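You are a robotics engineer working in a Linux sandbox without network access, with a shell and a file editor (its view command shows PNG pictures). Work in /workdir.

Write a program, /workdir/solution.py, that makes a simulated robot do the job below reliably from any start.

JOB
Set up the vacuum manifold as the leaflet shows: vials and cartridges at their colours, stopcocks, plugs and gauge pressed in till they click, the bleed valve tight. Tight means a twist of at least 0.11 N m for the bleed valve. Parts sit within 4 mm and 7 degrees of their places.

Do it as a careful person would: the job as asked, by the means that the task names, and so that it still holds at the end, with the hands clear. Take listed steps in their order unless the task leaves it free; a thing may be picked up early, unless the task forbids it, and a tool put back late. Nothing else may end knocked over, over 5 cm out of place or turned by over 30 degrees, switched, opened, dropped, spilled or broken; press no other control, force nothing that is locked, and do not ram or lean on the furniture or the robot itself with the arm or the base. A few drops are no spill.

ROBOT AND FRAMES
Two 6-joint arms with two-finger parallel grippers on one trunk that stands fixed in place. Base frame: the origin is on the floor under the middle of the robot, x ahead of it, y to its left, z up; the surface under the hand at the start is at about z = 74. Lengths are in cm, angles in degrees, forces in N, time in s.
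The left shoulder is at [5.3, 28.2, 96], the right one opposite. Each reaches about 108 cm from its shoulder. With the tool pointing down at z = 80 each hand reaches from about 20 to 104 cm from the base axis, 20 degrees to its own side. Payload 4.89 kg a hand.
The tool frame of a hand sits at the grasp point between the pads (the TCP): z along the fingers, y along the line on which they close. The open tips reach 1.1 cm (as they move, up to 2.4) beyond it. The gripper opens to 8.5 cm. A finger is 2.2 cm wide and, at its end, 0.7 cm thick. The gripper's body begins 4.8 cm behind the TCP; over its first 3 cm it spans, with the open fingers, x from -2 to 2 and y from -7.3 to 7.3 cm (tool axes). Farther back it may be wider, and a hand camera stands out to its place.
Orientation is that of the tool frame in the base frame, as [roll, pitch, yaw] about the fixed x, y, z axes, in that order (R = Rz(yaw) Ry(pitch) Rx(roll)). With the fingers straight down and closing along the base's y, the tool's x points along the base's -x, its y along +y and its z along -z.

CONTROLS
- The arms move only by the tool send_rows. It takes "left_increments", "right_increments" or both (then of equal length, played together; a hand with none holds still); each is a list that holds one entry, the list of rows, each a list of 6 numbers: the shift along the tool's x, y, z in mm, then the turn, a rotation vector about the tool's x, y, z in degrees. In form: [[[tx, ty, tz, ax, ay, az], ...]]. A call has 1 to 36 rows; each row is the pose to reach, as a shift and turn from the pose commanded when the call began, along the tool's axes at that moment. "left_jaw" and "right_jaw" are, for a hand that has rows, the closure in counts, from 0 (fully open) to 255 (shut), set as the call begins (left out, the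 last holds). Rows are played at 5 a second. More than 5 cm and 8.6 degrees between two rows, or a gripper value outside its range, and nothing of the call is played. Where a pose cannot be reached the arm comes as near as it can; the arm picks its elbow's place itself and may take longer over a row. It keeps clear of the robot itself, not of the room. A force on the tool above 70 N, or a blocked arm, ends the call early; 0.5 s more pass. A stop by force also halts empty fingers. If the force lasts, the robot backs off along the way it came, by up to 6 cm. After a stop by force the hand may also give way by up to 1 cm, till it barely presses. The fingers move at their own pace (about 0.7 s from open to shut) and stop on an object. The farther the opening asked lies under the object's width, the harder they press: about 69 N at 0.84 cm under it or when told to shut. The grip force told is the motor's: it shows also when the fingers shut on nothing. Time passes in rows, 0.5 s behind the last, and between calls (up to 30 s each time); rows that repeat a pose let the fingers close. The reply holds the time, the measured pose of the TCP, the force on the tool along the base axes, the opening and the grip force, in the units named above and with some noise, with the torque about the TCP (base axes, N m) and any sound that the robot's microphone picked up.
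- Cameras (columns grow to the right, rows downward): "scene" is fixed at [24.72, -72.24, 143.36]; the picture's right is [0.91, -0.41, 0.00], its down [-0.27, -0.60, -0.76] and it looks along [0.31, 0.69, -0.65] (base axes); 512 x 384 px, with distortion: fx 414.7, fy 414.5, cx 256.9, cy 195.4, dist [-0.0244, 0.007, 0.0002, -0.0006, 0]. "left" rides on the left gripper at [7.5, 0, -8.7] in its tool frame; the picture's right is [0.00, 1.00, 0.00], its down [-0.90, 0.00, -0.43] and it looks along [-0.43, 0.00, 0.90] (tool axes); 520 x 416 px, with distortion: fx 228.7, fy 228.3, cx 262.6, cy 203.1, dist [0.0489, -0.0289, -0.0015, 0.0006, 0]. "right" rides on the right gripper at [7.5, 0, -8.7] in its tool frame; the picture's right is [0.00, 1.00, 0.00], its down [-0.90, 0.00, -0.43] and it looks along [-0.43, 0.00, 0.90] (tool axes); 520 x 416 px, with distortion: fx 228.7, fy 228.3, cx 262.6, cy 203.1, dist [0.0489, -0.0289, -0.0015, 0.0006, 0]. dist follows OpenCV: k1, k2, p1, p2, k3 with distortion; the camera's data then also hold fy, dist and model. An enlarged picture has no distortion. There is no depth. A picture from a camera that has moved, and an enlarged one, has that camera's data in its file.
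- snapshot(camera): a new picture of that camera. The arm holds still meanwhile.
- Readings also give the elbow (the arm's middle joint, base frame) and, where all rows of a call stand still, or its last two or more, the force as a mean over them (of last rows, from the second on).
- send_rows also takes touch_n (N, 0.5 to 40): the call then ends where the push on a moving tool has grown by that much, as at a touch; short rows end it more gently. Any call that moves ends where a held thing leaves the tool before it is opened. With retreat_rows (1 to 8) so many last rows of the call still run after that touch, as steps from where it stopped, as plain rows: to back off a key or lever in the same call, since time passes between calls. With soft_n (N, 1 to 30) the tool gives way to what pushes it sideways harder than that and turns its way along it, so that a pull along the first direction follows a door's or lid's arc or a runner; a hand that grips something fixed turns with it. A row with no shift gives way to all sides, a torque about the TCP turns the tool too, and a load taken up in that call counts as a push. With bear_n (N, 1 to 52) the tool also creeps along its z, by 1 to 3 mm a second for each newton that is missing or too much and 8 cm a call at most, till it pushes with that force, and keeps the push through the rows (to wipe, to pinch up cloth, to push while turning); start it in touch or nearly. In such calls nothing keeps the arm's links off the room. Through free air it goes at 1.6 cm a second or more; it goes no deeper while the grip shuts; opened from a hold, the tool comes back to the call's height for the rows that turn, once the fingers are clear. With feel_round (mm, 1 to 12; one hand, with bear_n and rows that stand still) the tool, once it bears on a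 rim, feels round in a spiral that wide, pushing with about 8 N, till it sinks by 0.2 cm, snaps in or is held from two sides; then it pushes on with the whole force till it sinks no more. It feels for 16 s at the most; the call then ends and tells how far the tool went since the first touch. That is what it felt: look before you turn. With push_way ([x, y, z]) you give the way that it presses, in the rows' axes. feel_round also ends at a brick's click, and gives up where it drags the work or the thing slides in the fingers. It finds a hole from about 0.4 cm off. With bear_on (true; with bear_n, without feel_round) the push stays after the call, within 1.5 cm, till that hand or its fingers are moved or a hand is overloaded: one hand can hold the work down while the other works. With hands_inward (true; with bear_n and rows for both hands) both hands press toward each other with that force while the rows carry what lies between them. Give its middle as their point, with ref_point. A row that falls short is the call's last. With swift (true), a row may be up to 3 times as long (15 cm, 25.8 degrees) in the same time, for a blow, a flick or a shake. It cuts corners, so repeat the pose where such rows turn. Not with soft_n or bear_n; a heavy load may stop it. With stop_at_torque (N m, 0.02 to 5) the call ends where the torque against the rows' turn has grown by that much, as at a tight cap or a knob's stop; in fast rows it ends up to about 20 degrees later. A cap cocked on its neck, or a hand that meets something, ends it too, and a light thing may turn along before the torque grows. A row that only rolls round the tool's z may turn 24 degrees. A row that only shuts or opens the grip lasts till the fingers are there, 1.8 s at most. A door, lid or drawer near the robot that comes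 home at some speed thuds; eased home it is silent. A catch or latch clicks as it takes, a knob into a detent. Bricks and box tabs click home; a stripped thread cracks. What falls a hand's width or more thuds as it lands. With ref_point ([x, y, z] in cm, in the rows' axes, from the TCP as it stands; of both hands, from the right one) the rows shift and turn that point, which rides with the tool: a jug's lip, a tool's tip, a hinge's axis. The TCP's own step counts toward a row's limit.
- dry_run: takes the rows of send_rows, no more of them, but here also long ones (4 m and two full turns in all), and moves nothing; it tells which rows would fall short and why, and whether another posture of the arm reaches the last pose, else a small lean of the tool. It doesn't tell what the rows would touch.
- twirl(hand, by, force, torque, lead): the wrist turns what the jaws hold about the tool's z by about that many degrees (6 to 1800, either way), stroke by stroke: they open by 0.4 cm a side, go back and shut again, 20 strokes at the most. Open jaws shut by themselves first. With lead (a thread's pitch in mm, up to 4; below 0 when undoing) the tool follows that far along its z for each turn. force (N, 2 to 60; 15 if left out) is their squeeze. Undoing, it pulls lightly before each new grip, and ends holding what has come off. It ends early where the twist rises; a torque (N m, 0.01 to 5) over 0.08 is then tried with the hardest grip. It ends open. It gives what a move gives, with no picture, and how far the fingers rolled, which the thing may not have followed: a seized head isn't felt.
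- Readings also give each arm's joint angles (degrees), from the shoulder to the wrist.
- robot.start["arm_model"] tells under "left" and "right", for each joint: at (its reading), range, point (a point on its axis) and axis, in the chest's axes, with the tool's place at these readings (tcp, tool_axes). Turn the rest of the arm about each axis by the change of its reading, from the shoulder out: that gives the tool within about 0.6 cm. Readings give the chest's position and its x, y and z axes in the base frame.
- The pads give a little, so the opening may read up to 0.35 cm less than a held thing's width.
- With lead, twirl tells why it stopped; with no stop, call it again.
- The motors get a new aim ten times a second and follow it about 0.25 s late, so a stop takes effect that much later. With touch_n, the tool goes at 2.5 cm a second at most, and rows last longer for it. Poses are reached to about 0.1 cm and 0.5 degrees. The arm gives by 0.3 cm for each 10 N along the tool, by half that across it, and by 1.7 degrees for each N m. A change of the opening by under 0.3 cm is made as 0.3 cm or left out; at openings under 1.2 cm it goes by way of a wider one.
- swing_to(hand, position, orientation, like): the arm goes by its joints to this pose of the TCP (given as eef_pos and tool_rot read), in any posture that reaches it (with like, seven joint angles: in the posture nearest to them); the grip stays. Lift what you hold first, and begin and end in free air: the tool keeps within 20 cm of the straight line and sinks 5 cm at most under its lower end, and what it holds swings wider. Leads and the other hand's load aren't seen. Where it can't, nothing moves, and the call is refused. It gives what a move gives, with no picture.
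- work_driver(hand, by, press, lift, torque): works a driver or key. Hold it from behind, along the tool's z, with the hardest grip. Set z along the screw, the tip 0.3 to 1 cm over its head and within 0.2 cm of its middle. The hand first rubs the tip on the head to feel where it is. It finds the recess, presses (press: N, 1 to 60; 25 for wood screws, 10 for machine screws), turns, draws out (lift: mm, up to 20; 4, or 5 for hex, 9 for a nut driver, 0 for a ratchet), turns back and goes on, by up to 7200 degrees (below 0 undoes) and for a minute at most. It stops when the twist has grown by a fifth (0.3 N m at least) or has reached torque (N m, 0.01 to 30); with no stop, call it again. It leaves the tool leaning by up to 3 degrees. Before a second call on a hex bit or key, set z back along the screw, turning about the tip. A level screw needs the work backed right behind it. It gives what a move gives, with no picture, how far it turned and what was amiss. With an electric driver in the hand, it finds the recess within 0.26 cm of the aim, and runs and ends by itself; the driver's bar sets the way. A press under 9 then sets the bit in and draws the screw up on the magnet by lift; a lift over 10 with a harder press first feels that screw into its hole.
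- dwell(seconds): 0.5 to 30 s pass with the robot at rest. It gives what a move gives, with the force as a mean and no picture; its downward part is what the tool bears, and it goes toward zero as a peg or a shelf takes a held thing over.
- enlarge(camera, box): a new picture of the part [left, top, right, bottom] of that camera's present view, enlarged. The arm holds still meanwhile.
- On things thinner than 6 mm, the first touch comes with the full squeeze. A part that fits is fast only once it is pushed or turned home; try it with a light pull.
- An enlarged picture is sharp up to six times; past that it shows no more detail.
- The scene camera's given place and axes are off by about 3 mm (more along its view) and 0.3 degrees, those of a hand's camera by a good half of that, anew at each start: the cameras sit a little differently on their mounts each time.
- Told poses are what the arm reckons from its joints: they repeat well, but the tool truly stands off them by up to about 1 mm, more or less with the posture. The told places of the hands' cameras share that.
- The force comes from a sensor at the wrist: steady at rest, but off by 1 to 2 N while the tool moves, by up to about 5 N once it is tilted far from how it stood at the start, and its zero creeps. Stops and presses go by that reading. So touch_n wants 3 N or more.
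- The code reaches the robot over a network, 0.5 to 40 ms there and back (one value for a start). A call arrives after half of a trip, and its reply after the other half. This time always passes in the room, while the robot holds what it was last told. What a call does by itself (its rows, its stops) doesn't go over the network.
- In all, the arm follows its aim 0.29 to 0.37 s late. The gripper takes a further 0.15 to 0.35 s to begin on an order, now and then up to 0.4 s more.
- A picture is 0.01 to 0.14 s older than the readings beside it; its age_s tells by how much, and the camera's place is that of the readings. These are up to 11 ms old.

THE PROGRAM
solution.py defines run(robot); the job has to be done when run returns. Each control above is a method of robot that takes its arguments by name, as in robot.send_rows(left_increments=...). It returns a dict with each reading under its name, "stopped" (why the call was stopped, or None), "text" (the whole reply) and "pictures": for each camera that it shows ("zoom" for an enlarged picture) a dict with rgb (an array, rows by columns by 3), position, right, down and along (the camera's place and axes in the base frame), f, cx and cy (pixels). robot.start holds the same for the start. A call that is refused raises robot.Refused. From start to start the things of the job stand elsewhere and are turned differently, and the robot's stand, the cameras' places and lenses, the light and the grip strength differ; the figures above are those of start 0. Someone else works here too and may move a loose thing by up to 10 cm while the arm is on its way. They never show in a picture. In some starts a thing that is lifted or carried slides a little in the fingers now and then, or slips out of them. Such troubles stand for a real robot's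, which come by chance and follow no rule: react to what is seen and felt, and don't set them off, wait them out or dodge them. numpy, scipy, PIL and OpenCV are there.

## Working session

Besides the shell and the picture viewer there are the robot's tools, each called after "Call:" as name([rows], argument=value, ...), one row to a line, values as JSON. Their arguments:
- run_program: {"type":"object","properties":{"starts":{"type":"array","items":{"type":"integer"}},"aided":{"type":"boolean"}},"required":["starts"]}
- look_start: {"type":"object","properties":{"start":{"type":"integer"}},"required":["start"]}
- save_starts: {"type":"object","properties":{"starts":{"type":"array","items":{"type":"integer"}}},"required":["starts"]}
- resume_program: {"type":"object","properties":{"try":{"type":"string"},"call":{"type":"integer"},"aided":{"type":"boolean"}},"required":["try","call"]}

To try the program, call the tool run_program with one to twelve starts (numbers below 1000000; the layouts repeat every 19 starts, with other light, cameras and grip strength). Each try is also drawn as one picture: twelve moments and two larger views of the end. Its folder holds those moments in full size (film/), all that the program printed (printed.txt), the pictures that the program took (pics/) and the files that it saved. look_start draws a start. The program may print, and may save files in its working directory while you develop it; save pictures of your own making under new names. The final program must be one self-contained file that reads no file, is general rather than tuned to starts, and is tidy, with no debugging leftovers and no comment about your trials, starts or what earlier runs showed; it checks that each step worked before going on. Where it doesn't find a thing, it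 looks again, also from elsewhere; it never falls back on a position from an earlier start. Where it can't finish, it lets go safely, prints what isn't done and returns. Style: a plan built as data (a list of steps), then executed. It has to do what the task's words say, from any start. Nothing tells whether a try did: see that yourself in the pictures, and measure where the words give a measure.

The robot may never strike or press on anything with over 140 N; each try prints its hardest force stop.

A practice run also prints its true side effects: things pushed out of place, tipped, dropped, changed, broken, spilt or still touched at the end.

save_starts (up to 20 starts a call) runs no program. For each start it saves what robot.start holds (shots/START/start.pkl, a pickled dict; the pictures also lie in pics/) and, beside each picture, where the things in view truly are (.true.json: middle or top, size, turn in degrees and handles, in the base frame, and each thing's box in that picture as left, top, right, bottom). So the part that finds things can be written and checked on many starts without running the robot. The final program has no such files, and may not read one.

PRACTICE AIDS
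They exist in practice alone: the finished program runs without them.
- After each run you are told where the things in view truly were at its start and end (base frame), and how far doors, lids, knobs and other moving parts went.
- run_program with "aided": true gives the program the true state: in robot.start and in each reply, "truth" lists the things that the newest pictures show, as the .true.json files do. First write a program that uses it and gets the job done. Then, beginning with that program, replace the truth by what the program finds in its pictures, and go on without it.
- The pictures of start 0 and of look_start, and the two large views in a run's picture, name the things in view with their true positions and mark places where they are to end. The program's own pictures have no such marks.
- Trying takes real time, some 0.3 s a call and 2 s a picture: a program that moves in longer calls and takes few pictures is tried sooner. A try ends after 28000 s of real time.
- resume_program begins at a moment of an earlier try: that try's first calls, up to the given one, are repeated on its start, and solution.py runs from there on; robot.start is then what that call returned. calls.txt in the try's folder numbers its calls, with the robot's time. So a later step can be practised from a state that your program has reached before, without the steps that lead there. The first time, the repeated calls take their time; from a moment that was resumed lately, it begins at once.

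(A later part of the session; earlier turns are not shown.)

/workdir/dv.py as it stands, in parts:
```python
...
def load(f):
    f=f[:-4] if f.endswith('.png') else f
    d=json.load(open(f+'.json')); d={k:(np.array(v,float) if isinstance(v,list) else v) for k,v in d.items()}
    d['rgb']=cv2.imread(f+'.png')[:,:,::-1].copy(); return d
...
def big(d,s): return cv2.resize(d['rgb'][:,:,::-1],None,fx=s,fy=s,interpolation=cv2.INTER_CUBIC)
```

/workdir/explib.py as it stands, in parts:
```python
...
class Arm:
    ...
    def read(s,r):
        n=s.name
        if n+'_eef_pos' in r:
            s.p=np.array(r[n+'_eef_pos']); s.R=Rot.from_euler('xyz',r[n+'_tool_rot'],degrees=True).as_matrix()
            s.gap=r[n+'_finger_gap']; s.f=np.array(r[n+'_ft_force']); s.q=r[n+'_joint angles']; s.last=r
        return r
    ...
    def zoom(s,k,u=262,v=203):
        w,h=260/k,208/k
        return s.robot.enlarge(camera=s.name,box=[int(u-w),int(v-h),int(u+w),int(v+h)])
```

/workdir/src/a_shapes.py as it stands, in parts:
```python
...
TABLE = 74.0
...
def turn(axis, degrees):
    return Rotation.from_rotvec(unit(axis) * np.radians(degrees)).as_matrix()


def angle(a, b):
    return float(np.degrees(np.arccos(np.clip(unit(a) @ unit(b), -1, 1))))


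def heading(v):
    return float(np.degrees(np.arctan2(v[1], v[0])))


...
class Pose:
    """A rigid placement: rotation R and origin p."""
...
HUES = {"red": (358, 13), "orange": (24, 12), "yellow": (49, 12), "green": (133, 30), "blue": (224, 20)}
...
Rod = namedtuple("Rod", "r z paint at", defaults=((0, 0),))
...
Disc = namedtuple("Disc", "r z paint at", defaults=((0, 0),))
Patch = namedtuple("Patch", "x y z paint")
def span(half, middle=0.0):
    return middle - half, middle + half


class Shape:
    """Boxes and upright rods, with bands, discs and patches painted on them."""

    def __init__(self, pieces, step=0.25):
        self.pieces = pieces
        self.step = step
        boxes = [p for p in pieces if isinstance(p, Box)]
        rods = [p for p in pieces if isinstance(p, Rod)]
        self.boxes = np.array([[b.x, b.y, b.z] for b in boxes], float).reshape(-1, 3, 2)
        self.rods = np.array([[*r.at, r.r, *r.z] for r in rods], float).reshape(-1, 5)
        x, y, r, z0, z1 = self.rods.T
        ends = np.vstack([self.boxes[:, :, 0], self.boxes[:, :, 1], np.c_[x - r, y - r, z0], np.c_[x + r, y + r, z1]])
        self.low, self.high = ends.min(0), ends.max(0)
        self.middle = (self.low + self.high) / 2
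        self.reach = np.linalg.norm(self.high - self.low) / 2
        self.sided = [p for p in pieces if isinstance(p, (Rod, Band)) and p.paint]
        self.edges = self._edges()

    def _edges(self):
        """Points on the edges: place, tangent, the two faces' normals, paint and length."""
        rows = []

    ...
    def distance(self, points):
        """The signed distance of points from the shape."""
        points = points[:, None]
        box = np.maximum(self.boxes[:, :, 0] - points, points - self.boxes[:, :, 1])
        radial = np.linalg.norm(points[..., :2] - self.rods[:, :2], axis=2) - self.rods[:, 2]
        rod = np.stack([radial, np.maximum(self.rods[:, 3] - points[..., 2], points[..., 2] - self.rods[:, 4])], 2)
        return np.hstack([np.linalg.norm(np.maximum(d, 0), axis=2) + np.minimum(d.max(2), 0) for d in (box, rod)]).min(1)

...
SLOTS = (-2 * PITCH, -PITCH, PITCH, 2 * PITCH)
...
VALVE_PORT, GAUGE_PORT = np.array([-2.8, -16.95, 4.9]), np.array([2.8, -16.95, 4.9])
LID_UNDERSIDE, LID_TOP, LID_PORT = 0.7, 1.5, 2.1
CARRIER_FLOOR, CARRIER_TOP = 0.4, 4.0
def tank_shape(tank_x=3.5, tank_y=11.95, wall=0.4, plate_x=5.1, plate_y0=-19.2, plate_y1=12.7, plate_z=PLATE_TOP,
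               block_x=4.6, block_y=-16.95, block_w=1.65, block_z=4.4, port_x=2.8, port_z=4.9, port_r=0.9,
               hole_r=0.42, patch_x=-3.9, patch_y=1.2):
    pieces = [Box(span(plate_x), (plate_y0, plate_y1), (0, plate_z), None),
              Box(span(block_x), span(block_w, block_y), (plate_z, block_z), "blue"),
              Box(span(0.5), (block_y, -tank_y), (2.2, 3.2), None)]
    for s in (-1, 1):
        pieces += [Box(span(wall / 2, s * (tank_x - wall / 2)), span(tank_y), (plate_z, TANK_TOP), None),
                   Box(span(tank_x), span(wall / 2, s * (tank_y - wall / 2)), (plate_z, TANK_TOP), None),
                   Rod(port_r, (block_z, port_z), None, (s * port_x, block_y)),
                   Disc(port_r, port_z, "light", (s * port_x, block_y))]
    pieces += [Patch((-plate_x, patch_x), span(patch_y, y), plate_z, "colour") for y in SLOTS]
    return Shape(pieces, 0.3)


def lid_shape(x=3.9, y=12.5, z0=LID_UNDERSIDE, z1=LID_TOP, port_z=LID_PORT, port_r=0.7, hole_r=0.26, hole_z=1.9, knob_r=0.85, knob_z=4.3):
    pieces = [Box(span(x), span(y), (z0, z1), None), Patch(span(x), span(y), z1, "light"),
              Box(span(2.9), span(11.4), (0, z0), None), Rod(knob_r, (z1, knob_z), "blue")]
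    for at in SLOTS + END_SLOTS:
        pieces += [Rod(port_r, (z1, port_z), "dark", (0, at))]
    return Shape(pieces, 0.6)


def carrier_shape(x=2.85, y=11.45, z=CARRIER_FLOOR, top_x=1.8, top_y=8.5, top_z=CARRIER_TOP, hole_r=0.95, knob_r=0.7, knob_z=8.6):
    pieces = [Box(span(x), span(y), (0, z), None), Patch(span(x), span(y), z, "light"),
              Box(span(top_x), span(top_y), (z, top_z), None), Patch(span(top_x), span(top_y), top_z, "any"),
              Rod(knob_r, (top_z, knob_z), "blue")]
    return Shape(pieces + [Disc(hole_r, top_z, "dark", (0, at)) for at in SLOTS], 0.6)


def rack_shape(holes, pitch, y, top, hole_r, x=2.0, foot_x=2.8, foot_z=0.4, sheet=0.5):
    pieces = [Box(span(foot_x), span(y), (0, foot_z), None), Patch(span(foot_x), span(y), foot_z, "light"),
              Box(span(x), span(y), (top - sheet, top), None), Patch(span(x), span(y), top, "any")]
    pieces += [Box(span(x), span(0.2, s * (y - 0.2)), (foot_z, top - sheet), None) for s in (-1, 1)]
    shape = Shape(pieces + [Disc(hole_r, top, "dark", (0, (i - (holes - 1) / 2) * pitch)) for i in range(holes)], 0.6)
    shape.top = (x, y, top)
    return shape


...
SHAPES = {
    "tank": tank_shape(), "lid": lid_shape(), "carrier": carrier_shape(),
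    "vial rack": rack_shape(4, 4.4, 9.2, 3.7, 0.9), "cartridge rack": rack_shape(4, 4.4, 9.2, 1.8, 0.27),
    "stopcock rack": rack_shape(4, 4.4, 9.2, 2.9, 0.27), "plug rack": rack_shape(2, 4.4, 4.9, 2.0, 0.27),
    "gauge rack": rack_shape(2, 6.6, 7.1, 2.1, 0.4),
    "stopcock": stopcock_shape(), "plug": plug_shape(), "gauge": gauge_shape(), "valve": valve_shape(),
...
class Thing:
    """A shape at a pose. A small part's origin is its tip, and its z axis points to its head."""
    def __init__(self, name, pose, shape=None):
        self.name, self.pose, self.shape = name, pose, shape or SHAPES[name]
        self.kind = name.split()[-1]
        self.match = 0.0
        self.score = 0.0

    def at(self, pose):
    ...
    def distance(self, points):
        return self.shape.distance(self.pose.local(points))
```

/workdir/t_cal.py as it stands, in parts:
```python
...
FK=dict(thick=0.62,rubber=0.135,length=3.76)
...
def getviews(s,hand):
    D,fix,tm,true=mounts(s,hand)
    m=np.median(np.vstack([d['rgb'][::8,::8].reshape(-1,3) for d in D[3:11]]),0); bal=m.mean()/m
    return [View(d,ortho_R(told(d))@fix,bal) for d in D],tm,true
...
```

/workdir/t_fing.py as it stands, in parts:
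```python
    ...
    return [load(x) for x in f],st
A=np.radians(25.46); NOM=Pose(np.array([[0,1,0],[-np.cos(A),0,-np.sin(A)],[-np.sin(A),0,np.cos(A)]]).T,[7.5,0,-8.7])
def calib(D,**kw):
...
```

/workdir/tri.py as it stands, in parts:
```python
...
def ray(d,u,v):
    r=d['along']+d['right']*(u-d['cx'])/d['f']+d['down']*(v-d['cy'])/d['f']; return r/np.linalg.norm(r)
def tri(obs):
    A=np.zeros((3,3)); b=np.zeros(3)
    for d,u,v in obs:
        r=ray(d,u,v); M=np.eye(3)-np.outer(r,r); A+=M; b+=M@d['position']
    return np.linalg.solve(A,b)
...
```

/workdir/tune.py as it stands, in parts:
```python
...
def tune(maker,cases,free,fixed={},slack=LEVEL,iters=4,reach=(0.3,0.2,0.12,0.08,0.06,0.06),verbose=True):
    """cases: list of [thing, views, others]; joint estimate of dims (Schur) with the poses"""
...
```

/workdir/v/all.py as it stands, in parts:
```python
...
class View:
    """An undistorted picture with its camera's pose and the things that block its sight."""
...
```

View /workdir/v/a.png

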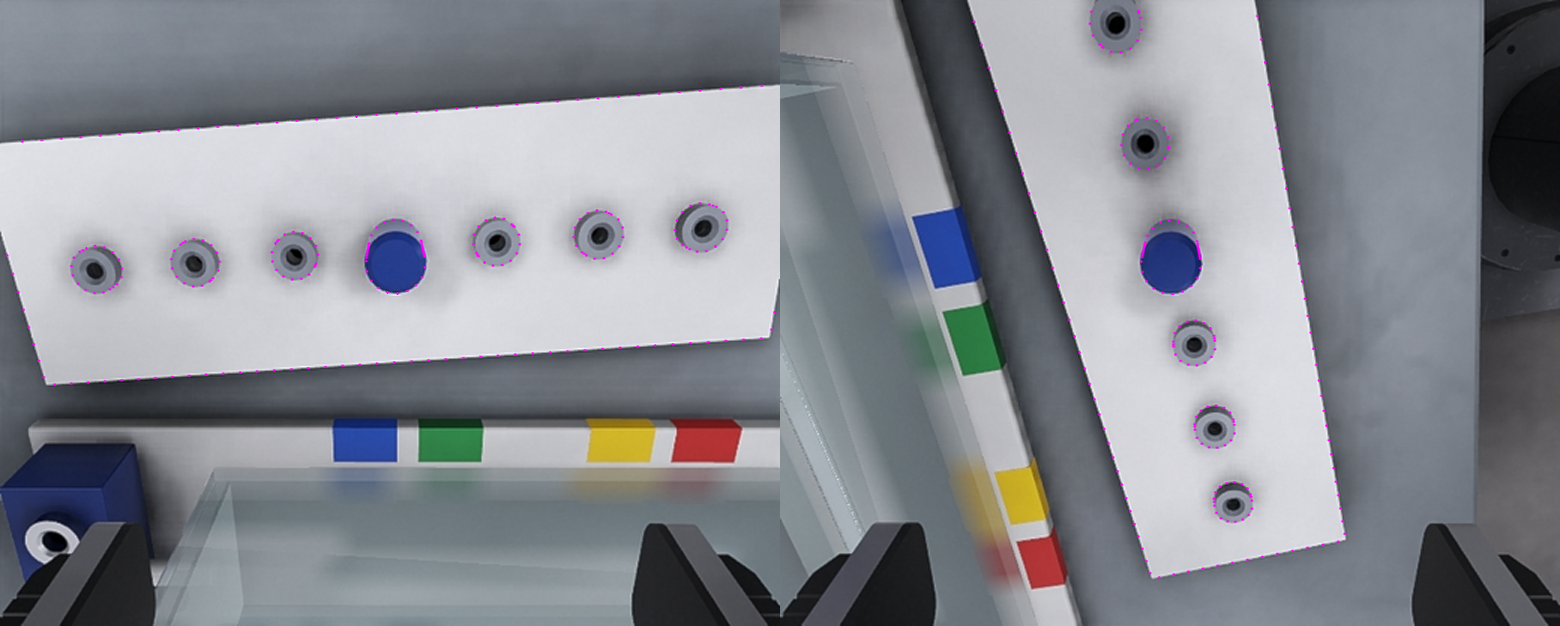

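```bash
cd /workdir
sed -i 's/A=np.radians(25.46)/A=np.radians(25.53)/' t_fing.py
python3 - <<'E'
from tri import *
import glob
f=sorted(glob.glob('sv/9/*zoom.png')); V=[load(f[i]) for i in (0,3,4)]
print(tri([(V[0],451,261),(V[1],213,261)]), plane(V[2],470,290,74.1))
Z=[load(f'runs/002_start3/pics/00{i}_zoom.png') for i in (2,3,4,5)]
bl=plane(Z[2],100/1.8,(1112-691)/1.8,74.1); print(bl)
br=plane(Z[3],(1385-922)/1.8,(1392-691)/1.8,74.1); print(br, np.linalg.norm(bl-br))
e=(bl-br)/np.linalg.norm(bl-br)
for d,u,v,b in ((Z[0],303/1.8,10/1.8,bl),(Z[1],(1785-922)/1.8,372/1.8,br)):
    r=ray(d,u,v); p=d['position']+r*((b-d['position'])@e)/(r@e); print(p,p-b,np.linalg.norm(p-b),np.degrees(np.arctan2(np.hypot(*(p-b)[:2]),(p-b)[2])))
print(plane(Z[3],(1745-922)/1.8,(1207-691)/1.8,74.1))
E
cat > src/c_search.py <<'E'


# --------------------------------------------------------------- searching

class Chart:
    """A grid on a level plane under the views, onto which their pictures are laid."""

    def __init__(self, views, cell):
        corners = []
        for view in views:
            rays = np.c_[(np.array([[0, 0], [0, 1], [1, 0], [1, 1]]) * view.size - view.centre) / view.f, np.ones(4)]
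            rays = rays @ view.camera.R.T
            corners.append(view.eye + rays * (view.eye[2] - TABLE) / np.maximum(-rays[:, 2:], 0.5))
        corners = np.vstack(corners)[:, :2]
        self.views, self.cell, self.origin = views, cell, corners.min(0)
        self.size = tuple(int(n) for n in np.ceil(np.ptp(corners, axis=0) / cell))

    def lay(self, view, image, z):
        """The image as it falls on the plane at height z (rows along y), and the part that it covers."""
        plane = np.c_[X * self.cell, Y * self.cell, np.r_[self.origin, z] - view.eye]
        lens = np.array([[view.f, 0, view.centre[0]], [0, view.f, view.centre[1]], [0, 0, 1]])
        warp, flags = lens @ view.camera.R.T @ plane, cv2.INTER_LINEAR | cv2.WARP_INVERSE_MAP
        return (cv2.warpPerspective(image, warp, self.size, flags=flags, borderMode=cv2.BORDER_REPLICATE),
                cv2.warpPerspective(np.ones(image.shape[:2], np.float32), warp, self.size, flags=flags))

    def mean(self, images, z, doubt=0.3):
        laid = [self.lay(view, image, z) for view, image in zip(self.views, images)]
        return sum(image * covered for image, covered in laid) / (sum(covered for _, covered in laid) + doubt)

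    def grain(self, z):
        """The direction of edges on the plane, as the cosine and sine of twice their normal's angle."""
        total, count = 0, 0.3
        for view in self.views:
            smooth = cv2.GaussianBlur(np.log(view.image + 0.05), (0, 0), 0.8)
            image, covered = self.lay(view, smooth, z)
            gx, gy = (cv2.Sobel(image, cv2.CV_32F, *order) / 4 for order in ((1, 0), (0, 1)))
            xx, yy, xy = (gx * gx).mean(2), (gy * gy).mean(2), (gx * gy).mean(2)
            total, count = total + np.stack([xx - yy, 2 * xy]) * covered / (xx + yy + 0.08 ** 2), count + covered
        return total / count

    def peaks(self, scores, apart, floor, most):
        """The best local maxima of a map or a stack of maps: their indices, and their places on the plane."""
        size = int(apart / self.cell) * 2 + 1
        found = np.argwhere((scores == ndimage.maximum_filter(scores, size)) & (scores > floor))
        found = found[np.argsort(-scores[tuple(found.T)])][:most]
        return [(tuple(index), self.origin + index[:-3:-1] * self.cell) for index in found]


def rectangles(chart, face, most):
    """Poses at which a shape's level face, a rectangle, fits the edges in the chart."""
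    (x0, x1), (y0, y1) = face.x, face.y
    half = np.array([x1 - x0, y1 - y0]) / 2
    grain = chart.grain(TABLE + face.z)
    radius = int(np.linalg.norm(half) / chart.cell) + 3
    cells = np.stack(np.meshgrid(*[np.arange(-radius, radius + 1) * chart.cell] * 2), 2)
    yaws = np.arange(-90, 90, 3)
    scores = []
    for yaw in yaws:
        off = np.abs(cells @ turn(Z, yaw)[:2, :2]) - half
        sides = np.exp(-(off / 0.25) ** 2) * (off[..., ::-1] < 0) / np.sqrt(half[::-1])
        template = np.float32((sides[..., 0] - sides[..., 1]) / sides.sum())
        aligned = np.float32(grain[0] * np.cos(np.radians(2 * yaw)) + grain[1] * np.sin(np.radians(2 * yaw)))
        scores.append(cv2.filter2D(aligned, -1, template, borderType=cv2.BORDER_CONSTANT))
    scores = np.array(scores)
    best, yaw_at = scores.max(0), yaws[scores.argmax(0)]
    if face.paint in HUES:
        paint = chart.mean([view.map(face.paint) for view in chart.views], TABLE + face.z)
        best = best * cv2.GaussianBlur(paint, (0, 0), half.min() / chart.cell)
    middle = np.array([x0 + x1, y0 + y1, 0]) / 2
    poses = []
    for index, place in chart.peaks(best, 1.0, 0.02, most):
        for flip in (0, 180) if middle.any() else (0,):
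            R = turn(Z, yaw_at[index] + flip)
            poses.append(Pose(R, np.r_[place, TABLE] - R @ middle))
    return poses


def overlap(a, b):
    """Whether two things would have to reach into each other."""
    if np.linalg.norm(a.middle - b.middle) > a.shape.reach + b.shape.reach:
        return False
    return min(b.distance(a.pose(a.shape.core)).min(), a.distance(b.pose(b.shape.core)).min()) < 0.02


def choose(candidates, wanted, others, least):
    """The best candidates that leave each other room, as many of each name as wanted."""
    chosen = []
    for thing in sorted(candidates, key=lambda c: -c.match * c.score):
        if (thing.match > least and thing.score > 0 and sum(c.name == thing.name for c in chosen) < wanted[thing.name]
                and not any(overlap(thing, other) for other in [*chosen, *others])):
            chosen.append(thing)
    return chosen


def find_large(names, views, others=()):
    """Finds those of the named things that stand level on the table."""
    chart = Chart(views, 0.2)
    candidates = []
    for name in names:
        for pose in rectangles(chart, SHAPES[name].face, 4):
            thing = Thing(name, pose)
            if not any(overlap(thing, other) for other in others):
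                candidates.append(fit(thing, views, others, LEVEL))
    return choose(candidates, dict.fromkeys(names, 1), others, 0.35)
E
python3 - <<'E'
import re
s=open('/workdir/src/a_shapes.py').read()
s=s.replace('''    def __init__(self, pieces, step=0.25):
        self.pieces = pieces
        self.step = step
''','''    def __init__(self, pieces, step=0.25, face=None):
        self.pieces, self.step, self.face = pieces, step, face
''')
s=s.replace('''        self.edges = self._edges()
''','''        self.edges = self._edges()
        cores = [np.linspace([*r.at, r.z[0] + 0.1], [*r.at, r.z[1] - 0.1], 4) for r in rods if r.z[1] - r.z[0] > 0.5]
        cores += [np.linspace(np.mean(b[:3], 1) - Y * np.ptp(b.y) * 0.45, np.mean(b[:3], 1) + Y * np.ptp(b.y) * 0.45, 9) for b in boxes]
        self.core = np.vstack(cores)
''')
s=s.replace("    return Shape(pieces, 0.3)\n","    return Shape(pieces, 0.3, Patch(span(block_x), span(block_w, block_y), block_z, \"blue\"))\n")
s=s.replace('''(0, at))]
    return Shape(pieces, 0.6)''','''(0, at))]
    return Shape(pieces, 0.6, pieces[1])''')
s=s.replace('for at in SLOTS], 0.6)','for at in SLOTS], 0.6, pieces[1])')
s=s.replace('''    shape = Shape(pieces + [Disc(hole_r, top, "dark", (0, (i - (holes - 1) / 2) * pitch)) for i in range(holes)], 0.6)
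    shape.top = (x, y, top)
    return shape''','''    pieces += [Disc(hole_r, top, "dark", (0, (i - (holes - 1) / 2) * pitch)) for i in range(holes)]
    return Shape(pieces, 0.6, pieces[3])''')
s=s.replace('LID_UNDERSIDE, LID_TOP, LID_PORT = 0.7, 1.5, 2.1','LID_UNDERSIDE, LID_TOP, LID_PORT = 0.8, 1.7, 2.25')
s=s.replace('Rod(port_r, (z1, port_z), "dark", (0, at))','Rod(port_r, (z1, port_z), "any", (0, at))')
s=s.replace("        self.match = 0.0\n        self.score = 0.0\n","        self.match = self.score = self.seen = 0.0\n")
open('/workdir/src/a_shapes.py','w').write(s)
E
cat > t_big.py <<'E'
from t_cal import *
import pickle
def survey(s):
    f=f'v/sv{s}.pkl'
    if not os.path.exists(f):
        out={}
        for hand in ('right','left'):
            V,_,_=getviews(s,hand); out[hand]=[(dict(rgb=v.raw,f=v.f,cx=v.centre[0],cy=v.centre[1]),v.camera.R,v.camera.p,v.balance) for v in [V[0]]+V[3:11]]
        pickle.dump(out,open(f,'wb'))
    o=pickle.load(open(f,'rb'))
    return [[View(d,Pose(R,p),b) for d,R,p,b in o[h]] for h in ('right','left')]
if __name__=='__main__':
  res={}
  for s in range(19):
    t0=time.time(); R,L=survey(s)
    T=find_large(['tank','lid','carrier'],R+L); T+=find_large(['stopcock rack','plug rack','gauge rack'],R,T); T+=find_large(['vial rack','cartridge rack'],L,T)
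    c=[t for t in T if t.name=='tank']; c=c[0].pose.p*[1,1,0] if c else 0
    print(s,'%.0fs'%(time.time()-t0),' '.join('%s(%.0f,%.0f,%.1f|%.0f m%.2f)'%(t.name[:4],*(t.pose.p-(c if t.name!='tank' else 0)-[0,0,74]),heading(t.pose.R[:,0]),t.match) for t in sorted(T,key=lambda t:t.name)))
    res[s]=[(t.name,t.pose.R,t.pose.p) for t in T]
  pickle.dump(res,open('v/big.pkl','wb'))
E
time python3 t_big.py
```

```text
[ 78.20943064 -30.00327907  74.06667956] [80.79818488 12.02224303 74.1       ]
[77.3800272  33.47541807 74.1       ]
[82.67280085 -8.15893982 74.1       ] 41.969431847965964
[ 93.00536256  35.46179104 100.30387502] [15.62533536  1.98637297 26.20387502] 30.573515478400747 31.00997828257021
[97.80917117 -6.2347266  99.6246008 ] [15.13637031  1.92421322 25.5246008 ] 29.737477179411012 30.870290445270463
[100.49655116  -6.93350552  74.1       ]
0 8s carr(-13,60,0.1|-3 m0.79) cart(6,61,-0.1|0 m0.77) gaug(8,3,0.0|-3 m0.83) lid(-14,31,-0.1|4 m0.84) plug(-14,4,-0.2|0 m0.83) tank(60,-31,0.1|180 m0.54) vial(-4,60,-0.1|-8 m0.60)
1 8s carr(-17,62,0.1|3 m0.83) cart(7,61,-0.0|-0 m0.80) gaug(7,2,0.1|-0 m0.74) lid(-13,34,-0.0|9 m0.87) plug(-14,4,-0.0|-0 m0.79) tank(70,-36,0.2|180 m0.73) vial(-6,63,-0.1|-4 m0.65)
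2 8s carr(-15,28,0.1|-3 m0.78) cart(14,20,-0.1|6 m0.80) gaug(10,-33,0.1|-10 m0.90) lid(-14,1,-0.0|7 m0.70) plug(-14,-30,0.1|-0 m0.76) stop(-6,-36,0.1|1 m0.70) tank(70,8,0.1|0 m0.54) vial(-5,26,-0.1|-4 m0.61)
3 8s carr(-16,66,0.0|-7 m0.69) cart(7,61,-0.1|-0 m0.69) gaug(16,0,0.1|-1 m0.79) lid(-14,33,-0.1|-0 m0.74) plug(-14,4,-0.1|0 m0.76) tank(60,-26,0.0|180 m0.58) vial(-5,62,-0.1|-2 m0.52)
4 8s carr(-17,30,0.0|3 m0.81) cart(6,27,-0.2|-0 m0.85) gaug(8,-32,0.1|4 m0.94) lid(-13,-6,-0.0|-1 m0.81) plug(-14,-30,-0.0|0 m0.72) stop(-4,-33,0.0|-1 m0.82) tank(65,-7,0.1|-0 m0.59) vial(-7,27,-0.1|5 m0.63)
5 8s carr(-15,71,-0.0|-13 m0.78) cart(7,61,-0.1|0 m0.76) gaug(8,2,0.1|0 m0.91) lid(-14,24,-0.1|-11 m0.76) plug(-14,4,-0.1|0 m0.82) tank(60,-31,0.1|180 m0.56) vial(-4,61,-0.1|0 m0.58)
6 9s carr(-16,66,-0.1|-1 m0.88) cart(7,61,-0.1|-0 m0.77) gaug(9,5,0.1|-26 m0.89) lid(-13,33,-0.0|1 m0.84) plug(-14,4,0.0|0 m0.85) tank(60,-41,0.1|180 m0.59) vial(-6,62,-0.2|4 m0.65)
7 8s carr(-15,62,-0.1|0 m0.62) cart(7,61,0.1|-0 m0.73) gaug(8,2,0.1|-0 m0.89) lid(-12,28,-0.0|16 m0.65) plug(-16,4,-0.1|4 m0.75) tank(65,-36,0.1|180 m0.53) vial(-6,62,-0.1|-11 m0.49)
8 8s carr(-15,62,0.1|-2 m0.80) cart(7,61,-0.1|-0 m0.77) gaug(7,2,-0.0|0 m0.81) lid(-12,35,-0.1|-12 m0.78) plug(-14,4,-0.3|-0 m0.80) tank(70,-31,-0.1|-180 m0.68) vial(-4,59,-0.2|-7 m0.67)
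9 8s carr(-16,65,-0.0|-3 m0.81) cart(7,61,-0.1|0 m0.83) gaug(13,-1,0.1|37 m0.89) lid(-12,28,0.1|4 m0.87) plug(-14,3,-0.0|-5 m0.69) tank(55,-36,0.1|180 m0.64) vial(-5,63,-0.1|13 m0.59)
10 8s carr(-15,66,-0.0|-1 m0.81) cart(7,62,-0.1|-0 m0.80) gaug(8,2,-0.0|0 m0.90) lid(-13,30,0.1|-10 m0.90) plug(-14,4,-0.2|-0 m0.77) tank(55,-36,0.1|-180 m0.70) vial(-4,64,-0.2|-4 m0.63)
11 8s carr(-17,62,0.1|1 m0.81) cart(5,65,-0.0|-5 m0.80) gaug(9,-0,0.1|16 m0.85) lid(-12,34,0.1|2 m0.87) plug(-14,4,0.0|-0 m0.74) tank(65,-36,0.1|180 m0.53) vial(-7,65,-0.1|-14 m0.63)
12 9s carr(-14,77,-0.0|-3 m0.71) cart(7,61,-0.2|0 m0.83) gaug(7,2,0.1|0 m0.77) lid(-15,26,0.1|1 m0.74) plug(-16,2,-0.0|-0 m0.73) stop(-21,29,0.5|1 m0.41) tank(70,-36,0.1|-180 m0.74) vial(-3,64,-0.2|8 m0.59)
13 8s carr(-15,29,-0.0|0 m0.74) cart(5,29,-0.1|0 m0.81) gaug(11,-26,-0.0|-1 m0.75) lid(-12,0,-0.1|-6 m0.78) plug(-14,-30,-0.1|0 m0.71) stop(-4,-34,0.0|-0 m0.72) tank(60,8,0.0|-0 m0.55) vial(-4,32,-0.1|5 m0.61)
14 8s carr(-16,29,-0.0|1 m0.80) cart(6,26,-0.2|10 m0.78) gaug(14,-32,0.1|-12 m0.91) lid(-13,-0,-0.1|-21 m0.70) stop(-3,-34,-0.0|0 m0.74) tank(55,8,-0.0|1 m0.54) vial(-6,29,-0.3|-4 m0.56)
15 8s carr(-16,60,-0.0|6 m0.83) cart(4,63,-0.1|3 m0.77) gaug(8,2,-0.1|-0 m0.93) lid(-14,32,-0.0|7 m0.88) plug(-14,4,-0.1|-0 m0.78) tank(55,-41,0.1|-180 m0.71) vial(-6,61,-0.2|-7 m0.60)
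16 8s carr(-17,65,0.1|-5 m0.81) cart(7,61,-0.0|0 m0.80) gaug(11,4,0.0|11 m0.76) lid(-13,34,0.2|23 m0.83) plug(-14,4,-0.1|-0 m0.76) tank(55,-36,0.0|180 m0.63) vial(-7,60,-0.0|-0 m0.53)
17 8s carr(-17,34,0.1|4 m0.71) cart(6,27,-0.0|-0 m0.70) gaug(8,-32,0.1|0 m0.92) lid(-13,-1,-0.1|8 m0.59) plug(-15,-30,-0.2|-2 m0.71) stop(-1,-33,-0.0|-6 m0.72) tank(65,8,0.1|0 m0.47) vial(-6,27,-0.2|1 m0.53)
18 8s carr(-16,61,-0.0|1 m0.81) cart(6,64,-0.1|1 m0.77) gaug(8,2,0.0|-0 m0.87) lid(-14,31,-0.0|-12 m0.79) plug(-13,7,0.1|6 m0.70) tank(60,-41,0.1|180 m0.56) vial(-4,64,-0.2|-5 m0.60)
real	2m34.202s
user	2m36.650s
sys	0m4.974s
```

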